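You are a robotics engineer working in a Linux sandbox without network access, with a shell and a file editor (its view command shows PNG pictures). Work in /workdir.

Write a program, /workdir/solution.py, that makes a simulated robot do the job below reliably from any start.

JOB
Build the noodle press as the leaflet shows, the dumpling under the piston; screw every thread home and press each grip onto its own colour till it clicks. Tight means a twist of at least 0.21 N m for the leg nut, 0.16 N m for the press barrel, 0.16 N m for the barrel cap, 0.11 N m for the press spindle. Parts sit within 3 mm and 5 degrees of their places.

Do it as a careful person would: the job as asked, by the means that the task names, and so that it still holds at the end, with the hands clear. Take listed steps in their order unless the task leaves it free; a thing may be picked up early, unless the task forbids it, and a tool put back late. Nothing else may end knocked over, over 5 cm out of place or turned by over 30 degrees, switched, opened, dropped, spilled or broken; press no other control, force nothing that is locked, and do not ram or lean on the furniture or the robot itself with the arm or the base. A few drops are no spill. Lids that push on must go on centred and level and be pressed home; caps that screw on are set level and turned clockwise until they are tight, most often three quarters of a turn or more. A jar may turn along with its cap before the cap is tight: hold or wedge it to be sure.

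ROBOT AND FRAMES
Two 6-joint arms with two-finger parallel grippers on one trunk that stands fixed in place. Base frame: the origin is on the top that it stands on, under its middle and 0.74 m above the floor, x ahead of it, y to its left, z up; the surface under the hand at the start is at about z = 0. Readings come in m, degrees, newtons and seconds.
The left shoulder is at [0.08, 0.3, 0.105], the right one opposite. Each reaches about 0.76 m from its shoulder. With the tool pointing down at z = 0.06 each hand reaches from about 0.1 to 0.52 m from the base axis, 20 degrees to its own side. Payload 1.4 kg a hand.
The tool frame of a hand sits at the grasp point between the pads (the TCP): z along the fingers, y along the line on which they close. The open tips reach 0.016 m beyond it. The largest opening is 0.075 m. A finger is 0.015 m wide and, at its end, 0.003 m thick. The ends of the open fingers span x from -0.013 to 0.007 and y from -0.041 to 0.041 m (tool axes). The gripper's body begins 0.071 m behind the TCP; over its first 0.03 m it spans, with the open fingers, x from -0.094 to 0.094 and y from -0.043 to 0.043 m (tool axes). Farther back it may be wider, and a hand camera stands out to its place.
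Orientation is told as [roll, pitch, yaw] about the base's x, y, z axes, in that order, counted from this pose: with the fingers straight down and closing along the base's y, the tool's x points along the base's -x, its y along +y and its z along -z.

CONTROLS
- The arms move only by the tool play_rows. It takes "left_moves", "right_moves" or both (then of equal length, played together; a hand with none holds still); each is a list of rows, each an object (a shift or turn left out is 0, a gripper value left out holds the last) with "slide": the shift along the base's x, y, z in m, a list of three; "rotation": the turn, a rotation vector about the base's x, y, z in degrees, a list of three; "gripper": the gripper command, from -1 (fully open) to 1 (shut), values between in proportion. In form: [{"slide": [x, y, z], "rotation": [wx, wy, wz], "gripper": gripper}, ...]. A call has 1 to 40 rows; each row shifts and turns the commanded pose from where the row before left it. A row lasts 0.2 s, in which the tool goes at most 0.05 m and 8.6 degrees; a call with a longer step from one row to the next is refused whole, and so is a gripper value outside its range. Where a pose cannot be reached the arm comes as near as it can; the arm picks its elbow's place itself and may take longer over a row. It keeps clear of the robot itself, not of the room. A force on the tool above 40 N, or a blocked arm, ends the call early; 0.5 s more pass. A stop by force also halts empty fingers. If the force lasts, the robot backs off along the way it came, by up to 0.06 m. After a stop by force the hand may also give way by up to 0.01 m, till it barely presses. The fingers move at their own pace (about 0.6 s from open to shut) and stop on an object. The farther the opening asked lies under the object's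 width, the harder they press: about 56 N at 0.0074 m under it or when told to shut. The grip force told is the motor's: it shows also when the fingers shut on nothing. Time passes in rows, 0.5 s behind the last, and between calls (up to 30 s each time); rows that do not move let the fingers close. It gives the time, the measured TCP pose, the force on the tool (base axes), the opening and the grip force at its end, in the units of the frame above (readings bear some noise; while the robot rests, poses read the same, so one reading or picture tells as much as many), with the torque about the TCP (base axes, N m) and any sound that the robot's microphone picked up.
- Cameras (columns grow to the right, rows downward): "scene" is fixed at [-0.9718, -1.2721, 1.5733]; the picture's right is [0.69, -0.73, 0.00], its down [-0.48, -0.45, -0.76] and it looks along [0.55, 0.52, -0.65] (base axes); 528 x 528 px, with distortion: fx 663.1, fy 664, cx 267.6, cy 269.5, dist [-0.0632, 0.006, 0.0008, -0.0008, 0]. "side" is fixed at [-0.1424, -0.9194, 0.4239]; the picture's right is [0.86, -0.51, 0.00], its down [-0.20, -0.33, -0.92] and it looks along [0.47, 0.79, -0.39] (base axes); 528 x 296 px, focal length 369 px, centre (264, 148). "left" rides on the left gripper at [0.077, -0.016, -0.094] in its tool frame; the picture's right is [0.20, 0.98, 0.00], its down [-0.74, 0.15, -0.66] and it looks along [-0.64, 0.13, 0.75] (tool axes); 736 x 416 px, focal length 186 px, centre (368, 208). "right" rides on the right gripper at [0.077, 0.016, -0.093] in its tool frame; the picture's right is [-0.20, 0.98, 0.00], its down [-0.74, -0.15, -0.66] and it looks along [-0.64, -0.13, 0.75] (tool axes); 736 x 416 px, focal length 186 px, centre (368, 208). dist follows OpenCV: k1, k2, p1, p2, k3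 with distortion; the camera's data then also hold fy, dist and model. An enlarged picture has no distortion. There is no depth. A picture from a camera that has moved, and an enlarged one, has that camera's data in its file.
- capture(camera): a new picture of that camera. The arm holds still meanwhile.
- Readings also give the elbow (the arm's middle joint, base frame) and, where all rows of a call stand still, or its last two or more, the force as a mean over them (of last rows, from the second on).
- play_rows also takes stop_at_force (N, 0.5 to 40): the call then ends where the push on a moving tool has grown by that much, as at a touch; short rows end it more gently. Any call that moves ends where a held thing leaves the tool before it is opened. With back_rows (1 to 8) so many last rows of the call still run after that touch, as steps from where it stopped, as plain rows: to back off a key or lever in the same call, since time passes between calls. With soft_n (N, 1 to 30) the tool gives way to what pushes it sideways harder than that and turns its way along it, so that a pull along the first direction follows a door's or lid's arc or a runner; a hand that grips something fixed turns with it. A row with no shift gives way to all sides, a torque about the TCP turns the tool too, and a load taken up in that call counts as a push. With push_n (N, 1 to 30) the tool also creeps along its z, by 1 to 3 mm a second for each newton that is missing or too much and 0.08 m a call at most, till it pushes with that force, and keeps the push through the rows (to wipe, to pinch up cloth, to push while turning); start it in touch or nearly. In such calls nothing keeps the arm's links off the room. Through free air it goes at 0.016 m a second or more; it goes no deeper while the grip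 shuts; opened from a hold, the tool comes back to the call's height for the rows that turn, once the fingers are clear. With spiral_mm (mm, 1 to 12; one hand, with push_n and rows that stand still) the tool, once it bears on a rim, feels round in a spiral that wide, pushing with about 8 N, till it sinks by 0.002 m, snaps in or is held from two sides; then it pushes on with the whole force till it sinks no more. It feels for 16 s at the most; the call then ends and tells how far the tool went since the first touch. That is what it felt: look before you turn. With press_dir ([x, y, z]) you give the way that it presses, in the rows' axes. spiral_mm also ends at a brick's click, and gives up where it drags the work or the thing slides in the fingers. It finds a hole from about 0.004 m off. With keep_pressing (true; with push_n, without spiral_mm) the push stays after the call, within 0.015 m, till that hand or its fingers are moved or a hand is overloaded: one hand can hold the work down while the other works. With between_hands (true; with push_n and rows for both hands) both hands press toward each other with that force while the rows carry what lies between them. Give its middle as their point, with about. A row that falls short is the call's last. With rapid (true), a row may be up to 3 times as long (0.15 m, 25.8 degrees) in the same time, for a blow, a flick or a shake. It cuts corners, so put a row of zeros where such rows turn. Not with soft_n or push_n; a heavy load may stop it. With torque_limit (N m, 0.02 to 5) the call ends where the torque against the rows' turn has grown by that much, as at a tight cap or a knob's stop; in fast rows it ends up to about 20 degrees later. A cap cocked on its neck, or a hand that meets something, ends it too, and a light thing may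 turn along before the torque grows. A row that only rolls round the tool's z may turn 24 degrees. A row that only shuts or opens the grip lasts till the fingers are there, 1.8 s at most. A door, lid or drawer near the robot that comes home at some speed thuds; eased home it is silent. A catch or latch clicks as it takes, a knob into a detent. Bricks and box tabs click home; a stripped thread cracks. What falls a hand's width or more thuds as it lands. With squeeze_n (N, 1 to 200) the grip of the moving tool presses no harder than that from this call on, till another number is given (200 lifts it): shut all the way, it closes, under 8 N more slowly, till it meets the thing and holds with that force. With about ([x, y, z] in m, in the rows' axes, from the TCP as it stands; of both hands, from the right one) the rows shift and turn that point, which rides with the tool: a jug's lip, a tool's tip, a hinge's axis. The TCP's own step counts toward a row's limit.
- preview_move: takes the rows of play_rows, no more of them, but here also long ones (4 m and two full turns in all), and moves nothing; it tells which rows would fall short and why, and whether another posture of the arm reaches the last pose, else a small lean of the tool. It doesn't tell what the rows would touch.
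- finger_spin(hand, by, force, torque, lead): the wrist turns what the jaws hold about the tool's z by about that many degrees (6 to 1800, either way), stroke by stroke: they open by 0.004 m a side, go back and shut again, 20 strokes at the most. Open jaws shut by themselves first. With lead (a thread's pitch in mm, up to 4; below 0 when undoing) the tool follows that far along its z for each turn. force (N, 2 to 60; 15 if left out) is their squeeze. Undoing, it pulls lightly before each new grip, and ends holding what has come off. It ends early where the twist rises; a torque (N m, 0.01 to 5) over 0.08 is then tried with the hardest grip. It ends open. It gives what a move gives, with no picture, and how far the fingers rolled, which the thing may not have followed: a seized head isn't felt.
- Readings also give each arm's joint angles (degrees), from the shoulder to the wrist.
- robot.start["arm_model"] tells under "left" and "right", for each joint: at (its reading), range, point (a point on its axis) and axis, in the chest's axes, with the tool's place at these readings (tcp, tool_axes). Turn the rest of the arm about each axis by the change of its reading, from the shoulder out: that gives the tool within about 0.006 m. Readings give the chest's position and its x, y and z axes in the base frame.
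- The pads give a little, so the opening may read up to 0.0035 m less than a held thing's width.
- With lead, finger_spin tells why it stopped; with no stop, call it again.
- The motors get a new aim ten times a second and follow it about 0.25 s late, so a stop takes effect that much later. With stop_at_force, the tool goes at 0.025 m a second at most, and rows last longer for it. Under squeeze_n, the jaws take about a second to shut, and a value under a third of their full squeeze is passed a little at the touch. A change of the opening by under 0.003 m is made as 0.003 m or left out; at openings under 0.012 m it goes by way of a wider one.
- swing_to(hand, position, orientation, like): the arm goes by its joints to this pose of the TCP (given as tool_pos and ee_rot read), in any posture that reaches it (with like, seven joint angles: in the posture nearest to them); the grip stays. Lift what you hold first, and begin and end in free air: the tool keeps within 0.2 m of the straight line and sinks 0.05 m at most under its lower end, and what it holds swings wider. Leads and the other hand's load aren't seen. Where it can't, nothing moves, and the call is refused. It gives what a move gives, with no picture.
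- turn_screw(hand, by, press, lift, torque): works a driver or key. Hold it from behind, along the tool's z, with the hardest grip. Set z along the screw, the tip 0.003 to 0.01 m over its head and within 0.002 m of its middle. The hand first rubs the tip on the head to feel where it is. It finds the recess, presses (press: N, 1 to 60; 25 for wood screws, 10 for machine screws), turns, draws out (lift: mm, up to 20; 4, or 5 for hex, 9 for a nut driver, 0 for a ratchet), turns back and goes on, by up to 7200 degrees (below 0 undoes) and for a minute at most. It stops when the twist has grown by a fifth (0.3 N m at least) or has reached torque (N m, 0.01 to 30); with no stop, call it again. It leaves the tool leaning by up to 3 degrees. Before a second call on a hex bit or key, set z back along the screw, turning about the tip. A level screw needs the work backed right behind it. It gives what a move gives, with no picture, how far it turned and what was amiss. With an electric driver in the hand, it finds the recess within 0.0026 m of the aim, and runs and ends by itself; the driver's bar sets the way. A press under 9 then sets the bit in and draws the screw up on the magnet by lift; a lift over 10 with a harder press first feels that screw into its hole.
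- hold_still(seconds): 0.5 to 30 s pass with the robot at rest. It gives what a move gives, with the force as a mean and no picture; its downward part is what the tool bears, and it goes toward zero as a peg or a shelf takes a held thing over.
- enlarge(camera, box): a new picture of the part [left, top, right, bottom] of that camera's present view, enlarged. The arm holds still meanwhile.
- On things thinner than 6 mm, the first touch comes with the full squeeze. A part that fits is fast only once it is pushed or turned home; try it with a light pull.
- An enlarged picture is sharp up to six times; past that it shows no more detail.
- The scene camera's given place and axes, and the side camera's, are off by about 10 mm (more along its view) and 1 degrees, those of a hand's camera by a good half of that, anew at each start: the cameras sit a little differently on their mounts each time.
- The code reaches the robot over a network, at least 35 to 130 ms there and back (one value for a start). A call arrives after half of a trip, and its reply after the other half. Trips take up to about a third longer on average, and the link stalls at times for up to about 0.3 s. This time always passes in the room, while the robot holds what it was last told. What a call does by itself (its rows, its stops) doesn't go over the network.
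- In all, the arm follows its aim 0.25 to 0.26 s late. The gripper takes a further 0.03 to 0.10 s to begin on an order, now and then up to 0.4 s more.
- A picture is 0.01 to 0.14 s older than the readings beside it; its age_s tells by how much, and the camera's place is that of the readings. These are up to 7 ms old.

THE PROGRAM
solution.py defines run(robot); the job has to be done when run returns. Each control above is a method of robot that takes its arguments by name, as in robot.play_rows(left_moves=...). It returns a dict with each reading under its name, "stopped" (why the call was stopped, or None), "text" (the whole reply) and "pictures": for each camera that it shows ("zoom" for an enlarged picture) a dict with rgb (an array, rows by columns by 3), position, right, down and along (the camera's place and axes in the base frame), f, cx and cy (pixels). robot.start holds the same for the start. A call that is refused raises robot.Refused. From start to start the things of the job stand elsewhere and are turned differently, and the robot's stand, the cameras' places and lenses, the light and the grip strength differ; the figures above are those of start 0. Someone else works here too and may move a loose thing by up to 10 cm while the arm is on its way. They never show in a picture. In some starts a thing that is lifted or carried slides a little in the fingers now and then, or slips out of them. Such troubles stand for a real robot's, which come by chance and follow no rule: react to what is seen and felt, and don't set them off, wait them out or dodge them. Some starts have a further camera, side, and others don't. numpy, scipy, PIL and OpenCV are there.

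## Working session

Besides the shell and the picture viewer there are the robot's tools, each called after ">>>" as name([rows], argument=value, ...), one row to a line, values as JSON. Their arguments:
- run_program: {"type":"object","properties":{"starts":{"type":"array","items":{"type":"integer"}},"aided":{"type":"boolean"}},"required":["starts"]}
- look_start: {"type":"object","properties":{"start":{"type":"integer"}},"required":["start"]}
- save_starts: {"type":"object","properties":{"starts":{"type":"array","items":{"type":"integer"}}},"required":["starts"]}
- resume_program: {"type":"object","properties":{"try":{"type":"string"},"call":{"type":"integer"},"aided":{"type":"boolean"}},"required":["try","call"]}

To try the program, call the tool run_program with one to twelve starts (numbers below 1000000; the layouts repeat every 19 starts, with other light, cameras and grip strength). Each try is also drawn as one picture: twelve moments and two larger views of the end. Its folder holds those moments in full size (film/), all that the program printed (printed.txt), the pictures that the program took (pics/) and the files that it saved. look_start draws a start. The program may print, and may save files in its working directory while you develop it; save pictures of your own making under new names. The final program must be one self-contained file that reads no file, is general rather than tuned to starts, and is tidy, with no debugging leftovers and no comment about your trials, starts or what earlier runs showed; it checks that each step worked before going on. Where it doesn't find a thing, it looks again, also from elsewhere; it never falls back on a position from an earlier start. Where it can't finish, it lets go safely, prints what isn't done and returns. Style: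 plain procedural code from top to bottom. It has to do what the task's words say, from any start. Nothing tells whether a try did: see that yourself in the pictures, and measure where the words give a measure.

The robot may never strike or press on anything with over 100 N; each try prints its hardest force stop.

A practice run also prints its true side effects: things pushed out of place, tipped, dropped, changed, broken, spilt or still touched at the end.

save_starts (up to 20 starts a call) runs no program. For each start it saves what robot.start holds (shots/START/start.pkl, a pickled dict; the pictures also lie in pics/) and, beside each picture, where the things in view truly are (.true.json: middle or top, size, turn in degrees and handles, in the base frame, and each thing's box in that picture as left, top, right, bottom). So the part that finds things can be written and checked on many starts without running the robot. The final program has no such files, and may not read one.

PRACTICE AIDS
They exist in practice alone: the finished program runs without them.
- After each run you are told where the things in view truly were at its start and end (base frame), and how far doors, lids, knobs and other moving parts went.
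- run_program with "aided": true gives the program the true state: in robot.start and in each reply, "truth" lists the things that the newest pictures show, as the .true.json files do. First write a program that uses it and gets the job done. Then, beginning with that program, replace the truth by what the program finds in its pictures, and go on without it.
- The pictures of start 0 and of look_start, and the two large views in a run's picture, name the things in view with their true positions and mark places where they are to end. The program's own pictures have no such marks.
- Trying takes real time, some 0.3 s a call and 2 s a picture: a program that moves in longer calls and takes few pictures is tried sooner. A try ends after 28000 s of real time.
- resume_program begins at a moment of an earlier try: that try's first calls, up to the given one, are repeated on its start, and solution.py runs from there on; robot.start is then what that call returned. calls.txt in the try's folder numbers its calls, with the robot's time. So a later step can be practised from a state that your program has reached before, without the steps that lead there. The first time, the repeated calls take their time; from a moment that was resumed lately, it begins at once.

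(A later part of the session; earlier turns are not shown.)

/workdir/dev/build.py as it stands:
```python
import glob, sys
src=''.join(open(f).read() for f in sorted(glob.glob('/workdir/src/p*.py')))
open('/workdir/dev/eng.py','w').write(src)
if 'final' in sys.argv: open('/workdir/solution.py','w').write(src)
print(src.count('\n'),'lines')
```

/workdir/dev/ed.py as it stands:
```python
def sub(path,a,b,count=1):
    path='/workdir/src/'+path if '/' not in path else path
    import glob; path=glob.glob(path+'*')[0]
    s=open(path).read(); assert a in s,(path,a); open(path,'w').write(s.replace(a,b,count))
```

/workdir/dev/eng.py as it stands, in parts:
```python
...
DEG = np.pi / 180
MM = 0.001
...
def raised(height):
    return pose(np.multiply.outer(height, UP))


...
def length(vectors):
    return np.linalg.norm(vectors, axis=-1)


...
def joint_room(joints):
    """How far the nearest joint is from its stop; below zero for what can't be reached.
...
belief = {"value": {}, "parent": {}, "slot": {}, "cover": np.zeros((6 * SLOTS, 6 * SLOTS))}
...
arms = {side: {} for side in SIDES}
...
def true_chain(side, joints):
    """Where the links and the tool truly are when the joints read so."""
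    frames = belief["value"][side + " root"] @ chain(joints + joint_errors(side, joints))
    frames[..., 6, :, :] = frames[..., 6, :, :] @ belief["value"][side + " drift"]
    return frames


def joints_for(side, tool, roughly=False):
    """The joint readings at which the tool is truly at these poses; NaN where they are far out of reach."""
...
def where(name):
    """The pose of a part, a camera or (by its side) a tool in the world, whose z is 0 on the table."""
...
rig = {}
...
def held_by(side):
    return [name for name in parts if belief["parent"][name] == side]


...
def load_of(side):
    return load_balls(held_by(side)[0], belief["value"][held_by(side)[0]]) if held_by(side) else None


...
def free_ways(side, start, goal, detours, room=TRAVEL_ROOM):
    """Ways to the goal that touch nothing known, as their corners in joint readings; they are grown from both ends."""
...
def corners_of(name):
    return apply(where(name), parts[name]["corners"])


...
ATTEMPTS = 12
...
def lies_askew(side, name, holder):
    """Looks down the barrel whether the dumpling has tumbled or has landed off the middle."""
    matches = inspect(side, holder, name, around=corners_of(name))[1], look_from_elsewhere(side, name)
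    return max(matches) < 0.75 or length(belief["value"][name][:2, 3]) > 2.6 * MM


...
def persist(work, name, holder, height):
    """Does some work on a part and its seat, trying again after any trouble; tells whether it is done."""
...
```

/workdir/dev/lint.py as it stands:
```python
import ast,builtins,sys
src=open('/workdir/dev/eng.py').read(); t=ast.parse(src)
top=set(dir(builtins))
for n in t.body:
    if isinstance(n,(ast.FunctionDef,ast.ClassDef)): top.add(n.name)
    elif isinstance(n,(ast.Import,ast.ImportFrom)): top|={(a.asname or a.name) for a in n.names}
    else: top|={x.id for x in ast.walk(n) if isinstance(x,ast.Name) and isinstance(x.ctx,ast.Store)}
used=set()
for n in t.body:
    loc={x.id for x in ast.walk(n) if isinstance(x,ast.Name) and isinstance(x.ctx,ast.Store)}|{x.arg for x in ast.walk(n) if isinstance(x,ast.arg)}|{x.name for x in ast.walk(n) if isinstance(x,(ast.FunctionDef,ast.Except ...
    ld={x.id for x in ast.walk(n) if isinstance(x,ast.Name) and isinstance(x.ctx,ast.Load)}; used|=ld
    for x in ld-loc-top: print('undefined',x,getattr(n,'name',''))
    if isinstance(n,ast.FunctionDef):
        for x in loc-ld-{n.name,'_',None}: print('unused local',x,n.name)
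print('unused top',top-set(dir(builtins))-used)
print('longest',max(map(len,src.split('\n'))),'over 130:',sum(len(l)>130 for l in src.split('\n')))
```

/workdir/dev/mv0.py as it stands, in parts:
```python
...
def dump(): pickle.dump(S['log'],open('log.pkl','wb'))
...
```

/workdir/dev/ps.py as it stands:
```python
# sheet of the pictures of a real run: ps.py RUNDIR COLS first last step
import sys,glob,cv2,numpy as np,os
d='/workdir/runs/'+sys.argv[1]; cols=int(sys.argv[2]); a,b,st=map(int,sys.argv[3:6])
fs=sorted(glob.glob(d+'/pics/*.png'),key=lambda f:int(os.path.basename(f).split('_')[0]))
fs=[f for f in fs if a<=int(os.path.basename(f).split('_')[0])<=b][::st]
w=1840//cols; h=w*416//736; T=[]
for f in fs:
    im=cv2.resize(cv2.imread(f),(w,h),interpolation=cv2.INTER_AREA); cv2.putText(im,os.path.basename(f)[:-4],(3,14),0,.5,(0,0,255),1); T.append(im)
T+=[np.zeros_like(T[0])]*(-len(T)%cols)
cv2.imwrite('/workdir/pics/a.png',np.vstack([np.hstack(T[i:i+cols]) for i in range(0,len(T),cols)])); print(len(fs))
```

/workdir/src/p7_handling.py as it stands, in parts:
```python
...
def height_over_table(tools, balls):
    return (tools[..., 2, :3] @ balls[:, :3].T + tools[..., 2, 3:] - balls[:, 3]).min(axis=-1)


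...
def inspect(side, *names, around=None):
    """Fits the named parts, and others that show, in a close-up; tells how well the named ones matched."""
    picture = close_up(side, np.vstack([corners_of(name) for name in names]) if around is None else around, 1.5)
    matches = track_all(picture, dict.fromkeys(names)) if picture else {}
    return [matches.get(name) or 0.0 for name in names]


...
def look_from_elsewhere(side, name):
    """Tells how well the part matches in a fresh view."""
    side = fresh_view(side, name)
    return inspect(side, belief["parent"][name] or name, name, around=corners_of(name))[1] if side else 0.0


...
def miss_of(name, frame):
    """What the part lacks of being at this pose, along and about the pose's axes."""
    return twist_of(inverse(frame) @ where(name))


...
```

View /workdir/pics/a.png

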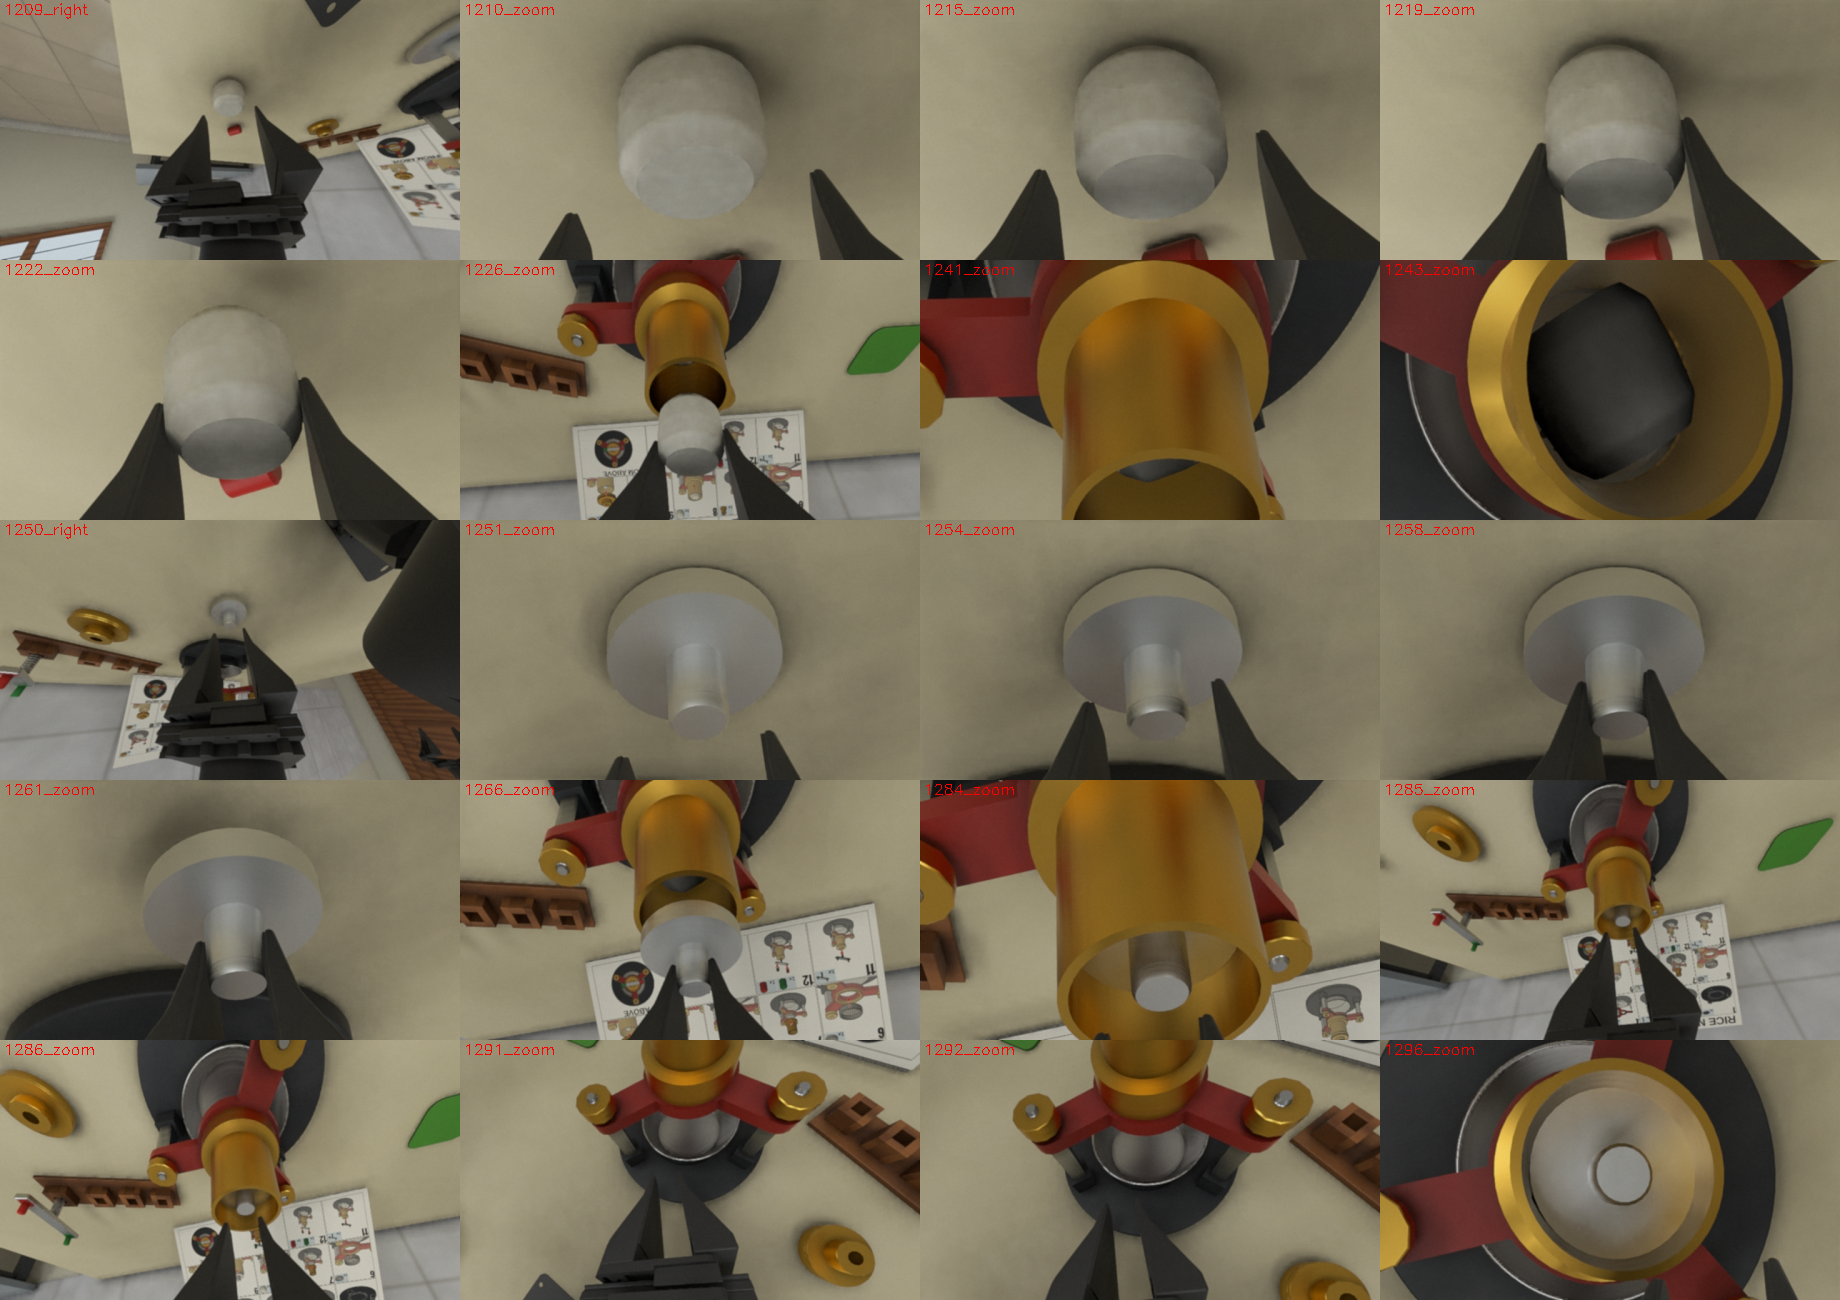

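```bash
cd /workdir; cat > /tmp/d.py <<'E'
import glob,re,numpy as np
R=[]
for f in sorted(glob.glob('/workdir/runs/*/trace.txt')):
    ms=[]
    for l in open(f):
        m=re.search(r'\[(\d+) t\d+\] dumpling match ([\d.]+)',l)
        if m: ms.append((float(m.group(2)),int(m.group(1))))
        m=re.search(r'(ASKEW|lies true) .* truth (.*) (\d+)$',l)
        if m and len(ms)>=2: R.append((int(m.group(3)),ms[-2][0],ms[-1][0],f.split('/')[3],ms[-2][1],ms[-1][1])); ms=[]
up=[r for r in R if r[0]<10 or r[0]>170]; tum=[r for r in R if r not in up]
print(len(up),'upright max:',np.sort([max(r[1:3]) for r in up])[:30],'min:',np.sort([min(r[1:3]) for r in up])[:40])
for r in tum: print(r)
import pickle; pickle.dump(R,open('/tmp/R.pkl','wb'))
E
python /tmp/d.py; grep -n -A8 '"dumpling":' src/p2_shapes.py | head -30
```

```text
52 upright max: [0.11 0.75 0.76 0.78 0.91 0.96 0.99 0.99 0.99 0.99 0.99 0.99 1.   1.
 1.   1.   1.   1.   1.   1.   1.   1.   1.   1.   1.   1.   1.   1.
 1.   1.  ] min: [0.   0.   0.   0.   0.   0.   0.   0.   0.   0.   0.   0.   0.   0.
 0.   0.   0.   0.   0.   0.   0.   0.   0.   0.   0.   0.   0.   0.
 0.   0.   0.   0.   0.   0.38 0.43 0.84 0.87 0.89 1.   1.  ]
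(63, 0.0, 0.52, '104_start10', 999, 1001)
(94, 0.0, 0.44, '104_start17', 1006, 1008)
(56, 0.0, 0.37, '104_start4', 991, 993)
(126, 0.0, 0.35, '104_start7', 981, 984)
(94, 0.0, 0.49, '105_start121', 705, 709)
116:    "dumpling": shape("pale", 0, turned(
117-        [(0, 0), (15.8, 0), (20.2, 6), (21, 18), (20.2, 30), (15.8, 36), (0, 36)], (1, 2, 3, 4, 5), (1, 2, 3, 4))),
118-    "piston": shape(
119-        "pale", 0, turned([(0, 0), (24, 0), (24, 10), (8, 10), (8, 29), (7, 30), (0, 30)], (1, 2, 5), (1, 3))),
120-    "cap": shape("brass", 0, turned(
121-        [(28, 0), (30.7, 0.3), (30.7, 10.4), (30.7, 12.6), (29.8, 13.5), (15.5, 13.5), (15.5, 26.3), (15, 26.8), (6.2, 26.8),
122-         (6.2, 10), (28, 10), (28, 0)], (0, 1, 2, 3, 5, 6, 8, 9, 10), (1, 5))),
123-    "spindle": shape(
124-        "pale", 1, rounded_block(52, 7.9, 52.1, 60.9, 2), turned([(0, 0), (4.8, 0), (5.8, 1.5), (5.8, 52)], (1,), (2,)),
```

```bash
cd /workdir; cat > solution.py <<'E'
def run(robot):
    print(robot.start["stopped"]); print(robot.start["text"][:1100])
E
```

```text
(no output)
```

>>> resume_program(try="112_start226", call=540, aided=true)

```text
start 226: the program ran to its end; ended at 876 s after 0 calls; force stops 0; side effects: np mat was pushed out of place; np barrel is still touched; picture: runs/113_start226/film.png
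truly, at the start (base frame, m): press base middle [0.35, -0.228, 0.018], turned -88.0 degrees; noodle dish middle [0.269, 0.228, 0.014], turned 83.0 degrees; press leg middle [0.445, -0.425, 0.054], turned -90.0 degrees; press leg middle [0.445, -0.475, 0.054], turned -90.0 degrees; press leg middle [0.445, -0.525, 0.054], turned -90.0 degrees; press top plate middle [0.317, 0.017, 0.009], turned -4.0 degrees; noodle die middle [0.191, -0.39, 0.008], turned -3.0 degrees; rice dumpling middle [0.423, 0.222, 0.018], turned 117.0 degrees; press piston middle [0.197, -0.724, 0.015], turned 158.0 degrees; leg nut middle [0.382, -0.407, 0.007], turned -114.0 degrees; leg nut middle [0.583, -0.562, 0.007], turned -94.0 degrees; leg nut middle [0.085, -0.527, 0.007], turned 16.0 degrees; press barrel middle [0.54, 0.128, 0.039], turned 21.0 degrees; barrel cap middle [0.275, -0.559, 0.014], turned 166.0 degrees; press spindle middle [0.445, -0.585, 0.046], turned 0.0 degrees; red spindle grip middle [0.312, -0.697, 0.011], turned 109.0 degrees
truly, at the end (base frame, m): press base middle [0.35, -0.228, 0.018], turned -88.0 degrees; noodle dish middle [0.352, -0.228, 0.028], turned 16.0 degrees; press leg middle [0.308, -0.16, 0.062], turned -61.0 degrees; press leg middle [0.43, -0.225, 0.062], turned -90.0 degrees; press leg middle [0.312, -0.299, 0.062], turned -119.0 degrees; press top plate middle [0.37, -0.227, 0.092], turned -88.0 degrees; noodle die middle [0.35, -0.228, 0.101], turned 90.0 degrees; rice dumpling middle [0.423, 0.222, 0.018], turned 117.0 degrees; press piston middle [0.197, -0.724, 0.015], turned 158.0 degrees; leg nut middle [0.308, -0.16, 0.101], turned -77.0 degrees; leg nut middle [0.43, -0.225, 0.101], turned -42.0 degrees; leg nut middle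 [0.312, -0.299, 0.101], turned 74.0 degrees; press barrel middle [0.21, -0.032, 0.045], turned -65.0 degrees; barrel cap middle [0.275, -0.559, 0.014], turned 166.0 degrees; press spindle middle [0.445, -0.585, 0.046], turned 0.0 degrees; red spindle grip middle [0.312, -0.697, 0.011], turned 109.0 degrees
None
t: 876.1
left_tool_pos: [0.2055, -0.016, 0.0775]
left_ee_rot: [6.5, -26.8, -76.9]
left_wrist_force: [6.2, -0.1, 13.1]
left_ft_torque: [0.18, -0.11, -0.03]
left_finger_gap: 0.0539
left_finger_force: 56.3
left_joint angles: [67.4, 2.2, 0.0, 114.9, 35.4, 92.1, -8.5]
left_elbow: [0.0719, 0.2719, 0.3689]
right_tool_pos: [0.1772, -0.484, 0.2401]
right_ee_rot: [0.4, -21.2, -61.6]
right_wrist_force: [-0.5, 0.0, -0.2]
right_ft_torque: [-0.07, -0.02, 0.04]
right_finger_gap: 0.0727
right_finger_force: 0.1
right_joint angles: [-57.5, -15.2, 0.0, 90.5, 83.6, 91.1, 3.8]
right_elbow: [0.0341, -0.2589, 0.3601]
left joints allow a turn about the tool's z of: [110.0, -130.0]
chest position: [0.0001, -0.0001, 0.1052]
chest axes: [[1.0, 0.0, 0.0001], [0.0, 1.0, 0.0], [-0.0001, 0.0, 1.0]]
```

```bash
cd /workdir; PYTHONPATH=dev:$PYTHONPATH python - <<'E'
from ed import sub
sub('p5','TRAVEL_ROOM = 0.018\n','TRAVEL_ROOM = 0.018\nCARRY_HEIGHT = 0.06\n')
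sub('p7','''def height_over_table(tools, balls):
    return (tools[..., 2, :3] @ balls[:, :3].T + tools[..., 2, 3:] - balls[:, 3]).min(axis=-1)


''','')
sub('p5','''def ways_to(side, goal):
    """The straight way if it is free, then ways that first leave and last enter any narrow place."""
    start = arms[side]["joints"]
    yield from''','''def height_over_table(tools, balls):
    return (tools[..., 2, :3] @ balls[:, :3].T + tools[..., 2, 3:] - balls[:, 3]).min(axis=-1)


def high_way(side, start, goal):
    """The way, if it is free, on which a part clears the table and the mat even if it slides down in the fingers."""
    ends = true_chain(side, np.array([start, goal]))[:, 6]
    lacks = CARRY_HEIGHT - height_over_table(ends, load_of(side))
    vias = joints_for(side, raised(lacks) @ ends)
    corners = [start, *vias[(lacks > 0.01) & (joint_room(vias) > 3 * DEG)], goal]
    if len(corners) > 2 and all(any(free_ways(side, *leg, 0)) for leg in zip(corners, corners[1:])):
        yield corners


def ways_to(side, goal):
    """The plain ways if they are free, then ways that first leave and last enter any narrow place."""
    start = arms[side]["joints"]
    if held_by(side):
        yield from high_way(side, start, goal)
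    yield from''')
sub('pa','ATTEMPTS = 12\n','ATTEMPTS = (*range(10), *range(1, 10))  # two rounds; the later in a round, the more the plans are varied\n')
sub('pa','for attempt in range(ATTEMPTS):','for attempt in ATTEMPTS:')
sub('pa','''def lies_askew(side, name, holder):
    """Looks down the barrel whether the dumpling has tumbled or has landed off the middle."""
    matches = inspect(side, holder, name, around=corners_of(name))[1], look_from_elsewhere(side, name)
    return max(matches) < 0.75 or length(belief["value"][name][:2, 3]) > 2.6 * MM
''','''def lies_askew(side, name):
    """Looks down the barrel, twice if in doubt, whether the dumpling has tumbled or has landed off the middle."""
    match = look_from_elsewhere(side, name)
    if match < 0.9 or length(belief["value"][name][:2, 3]) > 2.2 * MM:
        match = max(match, look_from_elsewhere(side, name))
    return match < 0.75 or length(belief["value"][name][:2, 3]) > 2.6 * MM
''')
sub('pa','''    if name == "dumpling":
        rig["askew"] = lies_askew(side, name, holder)
''','''    if name == "dumpling":
        rig["askew"] = lies_askew(side, name)
    if name == "piston":
        rig["askew"] = miss_of(name, where(holder) @ seat)[2] > 3.5 * MM
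''')
sub('pa','''    else:
        highest = 10 if "grip" in name else 2.5
''','''    elif name == "piston" and rig["unrest"] > 1:
        highest = 14  # one that keeps standing too high is taken to rest on a tumbled dumpling
    else:
        highest = 10 if "grip" in name else 2.5
''')
sub('pa','''    del rig["done"]["barrel"], rig["done"]["dumpling"]
''','''    if rig["done"].pop("piston", None) is not None and not persist(remove, "piston", "barrel", 39):
        return False
    del rig["done"]["barrel"], rig["done"]["dumpling"]
''')
sub('pa','if name == "dumpling" and rig["askew"] and redos:','if name in ("dumpling", "piston") and rig["askew"] and redos:')
E
python dev/build.py; grep -h "lies true\|ASKEW" runs/*/trace.txt | grep -v None | awk '{$1="";$2="";print}' | tr -d '[]' | python -c "
import sys,numpy as np
R=[]
for l in sys.stdin:
    w=l.replace('lies true','OK').split()
    try: R.append((np.hypot(float(w[1]),float(w[2])),np.hypot(float(w[4]),float(w[5])),int(w[7])))
    except: pass
print(' '.join('%.1f/%.1f'%r[:2] for r in sorted(R) if r[2]<10 or r[2]>170))"; n=$(ls runs/112_start222/pics | grep png | sort -n | tail -1); echo $n; python dev/ps.py 112_start222 8 470 700 1
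```

```text
2924 lines
0.0/218.0 0.2/1.0 0.4/0.0 0.4/1.0 0.5/1.0 0.5/1.0 0.6/1.0 0.6/1.0 0.7/1.0 0.7/1.4 0.7/0.0 0.8/1.0 1.0/1.0 1.1/1.0 1.2/2.0 1.2/1.4 1.3/1.4 1.4/1.4 1.7/2.0 1.8/2.2 1.8/2.2 1.9/2.2 1.9/1.4 2.0/1.4 2.0/2.8 2.1/2.2 2.2/2.2 2.4/2.8 2.4/2.2 2.5/2.2 2.5/3.2 2.5/2.8 2.6/2.8 2.6/4.1 2.7/2.2 2.8/4.1 2.9/3.2 2.9/2.8 3.0/3.6 3.0/4.2 3.2/3.6 3.3/2.8 3.4/4.5 3.4/4.1 3.4/3.2 3.5/3.6 3.5/3.6 3.6/3.6 3.6/3.6 3.6/4.0 3.7/4.0 3.7/3.6
1680_zoom.png
62
```

```bash
cd /workdir; PYTHONPATH=dev:$PYTHONPATH python - <<'E'
from ed import sub
sub('pa','length(belief["value"][name][:2, 3]) > 2.2 * MM:','length(belief["value"][name][:2, 3]) > 1.8 * MM:')
sub('pa','length(belief["value"][name][:2, 3]) > 2.6 * MM','length(belief["value"][name][:2, 3]) > 2.3 * MM')
E
python dev/build.py
```

```text
2924 lines
```

View /workdir/pics/a.png

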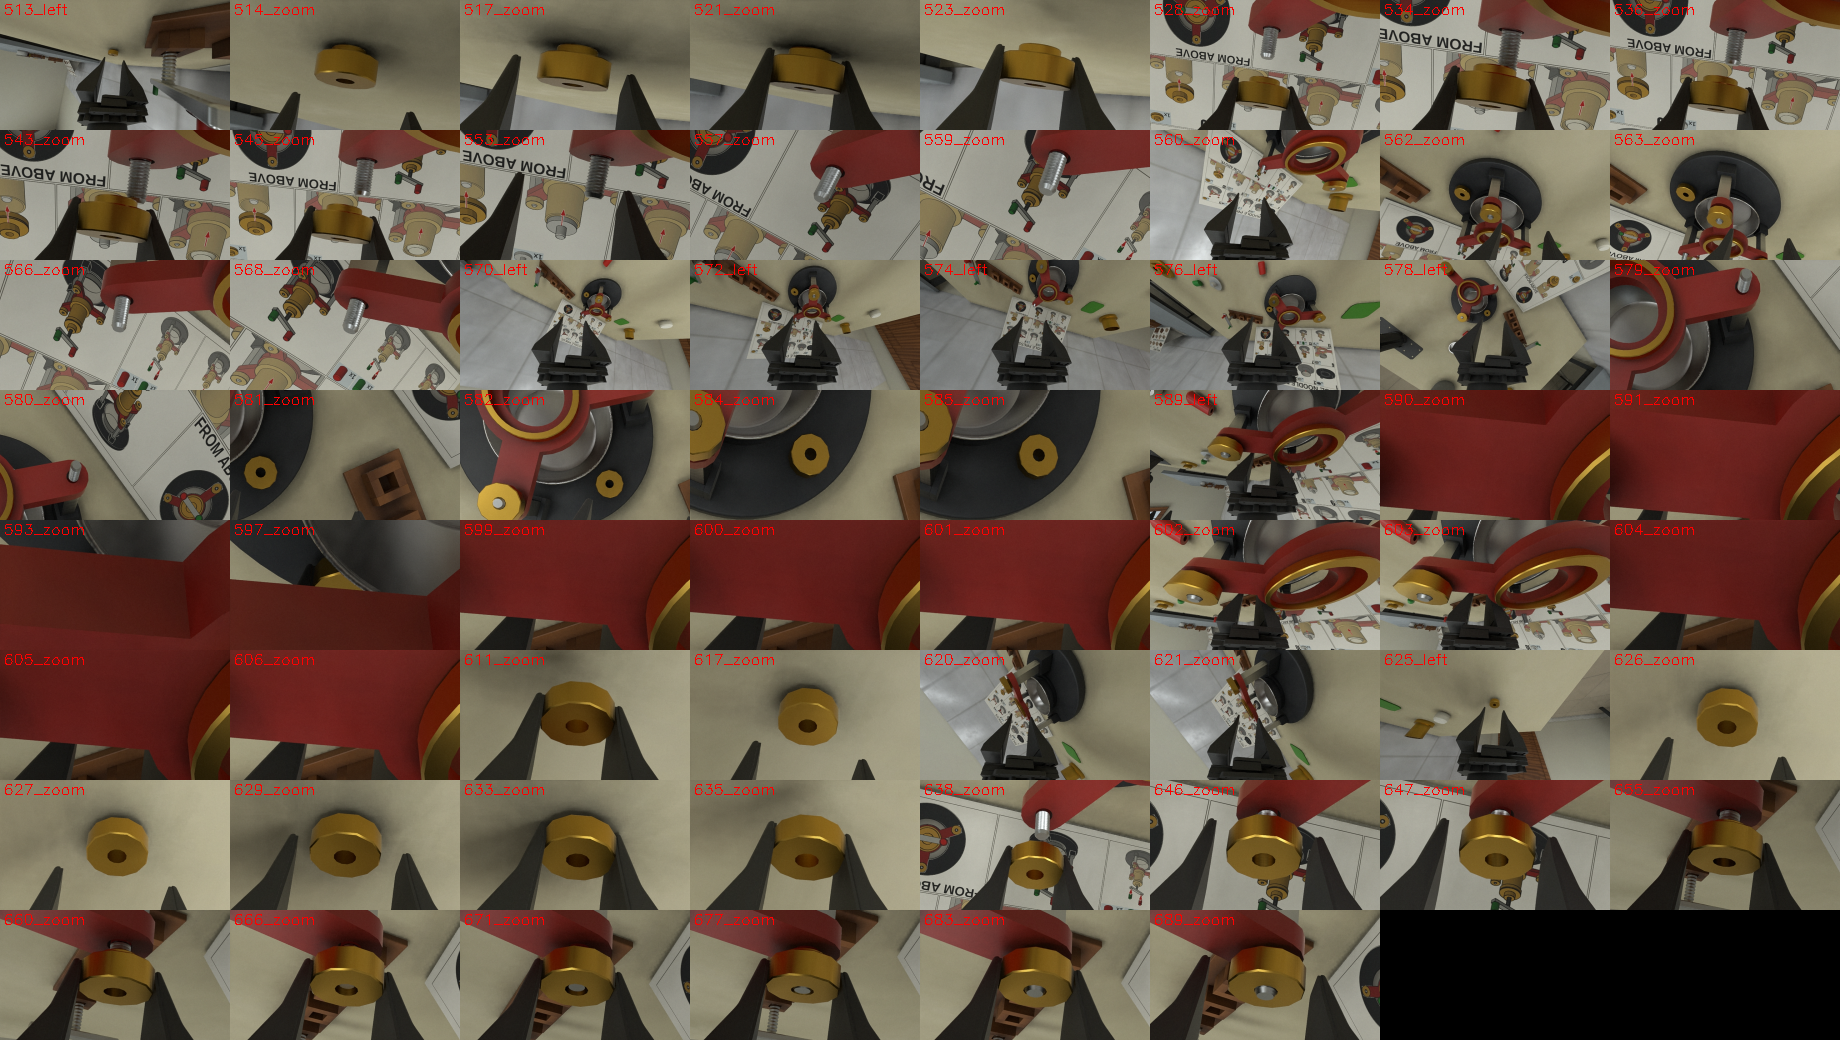

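```bash
cd /workdir; cat > /tmp/e.py <<'E'
import glob,re,numpy as np,collections
S=collections.defaultdict(list)
for f in glob.glob('/workdir/runs/*/trace.txt'):
    cur=None
    for l in open(f):
        m=re.search(r'\] take ([a-z ]+?) ?\d? (left|right) .*tilt (\d+)',l)
        if m: cur=[m.group(1),int(m.group(3)),0]; continue
        if cur and '] fit ' in l: cur[2]+=1
        if cur and cur[2] and ('DONE' in l or re.match(r'[a-z ]+\d?: ',l)):
            if 'slipped' not in l: S[(cur[0].split()[-1],min(cur[1]//16,4)*16)].append((cur[2],'DONE' in l))
            cur=None
for k in sorted(S):
    v=np.array(S[k]); print(k,len(v),'fits %.1f ok %.2f'%tuple(v.mean(0)),end=' | ')
E
python /tmp/e.py
```

```text
('barrel', 0) 45 fits 2.0 ok 1.00 | ('barrel', 16) 17 fits 2.2 ok 0.88 | ('barrel', 32) 12 fits 2.0 ok 0.92 | ('barrel', 48) 4 fits 2.5 ok 1.00 | ('cap', 0) 2 fits 2.0 ok 1.00 | ('cap', 16) 35 fits 3.0 ok 0.83 | ('cap', 32) 3 fits 3.3 ok 1.00 | ('die', 0) 50 fits 2.2 ok 0.98 | ('dish', 32) 55 fits 2.1 ok 1.00 | ('dumpling', 0) 1 fits 1.0 ok 1.00 | ('dumpling', 16) 65 fits 1.1 ok 0.98 | ('dumpling', 32) 2 fits 1.0 ok 1.00 | ('dumpling', 48) 1 fits 3.0 ok 1.00 | ('dumpling', 64) 3 fits 1.0 ok 1.00 | ('grip', 32) 1 fits 1.0 ok 1.00 | ('grip', 48) 27 fits 1.7 ok 0.96 | ('grip', 64) 42 fits 3.4 ok 0.69 | ('leg', 0) 132 fits 2.3 ok 0.97 | ('leg', 16) 51 fits 4.5 ok 0.88 | ('leg', 32) 1 fits 1.0 ok 1.00 | ('leg', 48) 4 fits 4.8 ok 0.50 | ('leg', 64) 1 fits 3.0 ok 0.00 | ('nut', 0) 126 fits 1.6 ok 0.95 | ('nut', 16) 25 fits 1.9 ok 0.88 | ('nut', 32) 9 fits 1.4 ok 0.78 | ('nut', 48) 2 fits 1.0 ok 1.00 | ('nut', 64) 1 fits 1.0 ok 0.00 | ('piston', 0) 3 fits 1.0 ok 1.00 | ('piston', 16) 34 fits 1.0 ok 0.94 | ('piston', 32) 3 fits 1.0 ok 1.00 | ('plate', 0) 44 fits 1.5 ok 0.98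 | ('plate', 16) 9 fits 1.3 ok 1.00 | ('plate', 32) 1 fits 1.0 ok 1.00 | ('spindle', 0) 1 fits 17.0 ok 0.00 | ('spindle', 16) 3 fits 2.0 ok 1.00 | ('spindle', 32) 32 fits 2.2 ok 0.88 | ('spindle', 64) 1 fits 2.0 ok 1.00 | 
```

```bash
cd /workdir && python dev/build.py final; python dev/lint.py; wc solution.py; cp solution.py dev/sol_114.py; cp -r src dev/src_bak_114; diff dev/sol_112.py solution.py
```

```text
2924 lines
unused top {'run'}
longest 130 over 130: 0
  2924  18441 143527 solution.py
872a873
> CARRY_HEIGHT = 0.06
1125a1127,1140
> def height_over_table(tools, balls):
>     return (tools[..., 2, :3] @ balls[:, :3].T + tools[..., 2, 3:] - balls[:, 3]).min(axis=-1)
> 
> 
> def high_way(side, start, goal):
>     """The way, if it is free, on which a part clears the table and the mat even if it slides down in the fingers."""
>     ends = true_chain(side, np.array([start, goal]))[:, 6]
>     lacks = CARRY_HEIGHT - height_over_table(ends, load_of(side))
>     vias = joints_for(side, raised(lacks) @ ends)
>     corners = [start, *vias[(lacks > 0.01) & (joint_room(vias) > 3 * DEG)], goal]
>     if len(corners) > 2 and all(any(free_ways(side, *leg, 0)) for leg in zip(corners, corners[1:])):
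>         yield corners
> 
> 
1127c1142
<     """The straight way if it is free, then ways that first leave and last enter any narrow place."""
---
>     """The plain ways if they are free, then ways that first leave and last enter any narrow place."""
1128a1144,1145
>     if held_by(side):
>         yield from high_way(side, start, goal)
1758,1761d1774
< def height_over_table(tools, balls):
<     return (tools[..., 2, :3] @ balls[:, :3].T + tools[..., 2, 3:] - balls[:, 3]).min(axis=-1)
< 
< 
2032c2045
<     """Pulls lightly, and tells whether the held part has caught in its thread."""
---
>     """Pulls lightly, step by step, till the hand stalls or has risen; tells whether the part has caught in its thread."""
2034,2035c2047,2048
<     for _ in range(3):
<         slide_to(side, raised(2.5 * MM) @ where(side), 0.1, touch=True)
---
>     while len(heights) < 3 or heights[-1] - heights[-3] > 1.3 * MM:
>         slide_to(side, raised((2.5 + 0.6 * min(rig["unrest"], 2)) * MM) @ where(side), 0.1, touch=True)
2037,2038c2050,2051
<     if heights[-1] - heights[0] > 3 * MM:
<         return False
---
>         if heights[-1] - heights[0] > 4 * MM:
>             return False
2548c2561
< ATTEMPTS = 12
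---
> ATTEMPTS = (*range(10), *range(1, 10))  # two rounds; the later in a round, the more the plans are varied
2569a2583,2584
>     elif name == "piston" and rig["unrest"] > 1:
>         highest = 14  # one that keeps standing too high is taken to rest on a tumbled dumpling
2729,2732c2744,2749
< def lies_askew(side, name, holder):
<     """Looks down the barrel whether the dumpling has tumbled or has landed off the middle."""
<     matches = inspect(side, holder, name, around=corners_of(name))[1], look_from_elsewhere(side, name)
<     return max(matches) < 0.75 or length(belief["value"][name][:2, 3]) > 2.6 * MM
---
> def lies_askew(side, name):
>     """Looks down the barrel, twice if in doubt, whether the dumpling has tumbled or has landed off the middle."""
>     match = look_from_elsewhere(side, name)
>     if match < 0.9 or length(belief["value"][name][:2, 3]) > 1.8 * MM:
>         match = max(match, look_from_elsewhere(side, name))
>     return match < 0.75 or length(belief["value"][name][:2, 3]) > 2.3 * MM
2808c2825,2827
<         rig["askew"] = lies_askew(side, name, holder)
---
>         rig["askew"] = lies_askew(side, name)
>     if name == "piston":
>         rig["askew"] = miss_of(name, where(holder) @ seat)[2] > 3.5 * MM
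2830c2849
<     for attempt in range(ATTEMPTS):
---
>     for attempt in ATTEMPTS:
2854a2874,2875
>     if rig["done"].pop("piston", None) is not None and not persist(remove, "piston", "barrel", 39):
>         return False
2866c2887
<         if name == "dumpling" and rig["askew"] and redos:
---
>         if name in ("dumpling", "piston") and rig["askew"] and redos:
```

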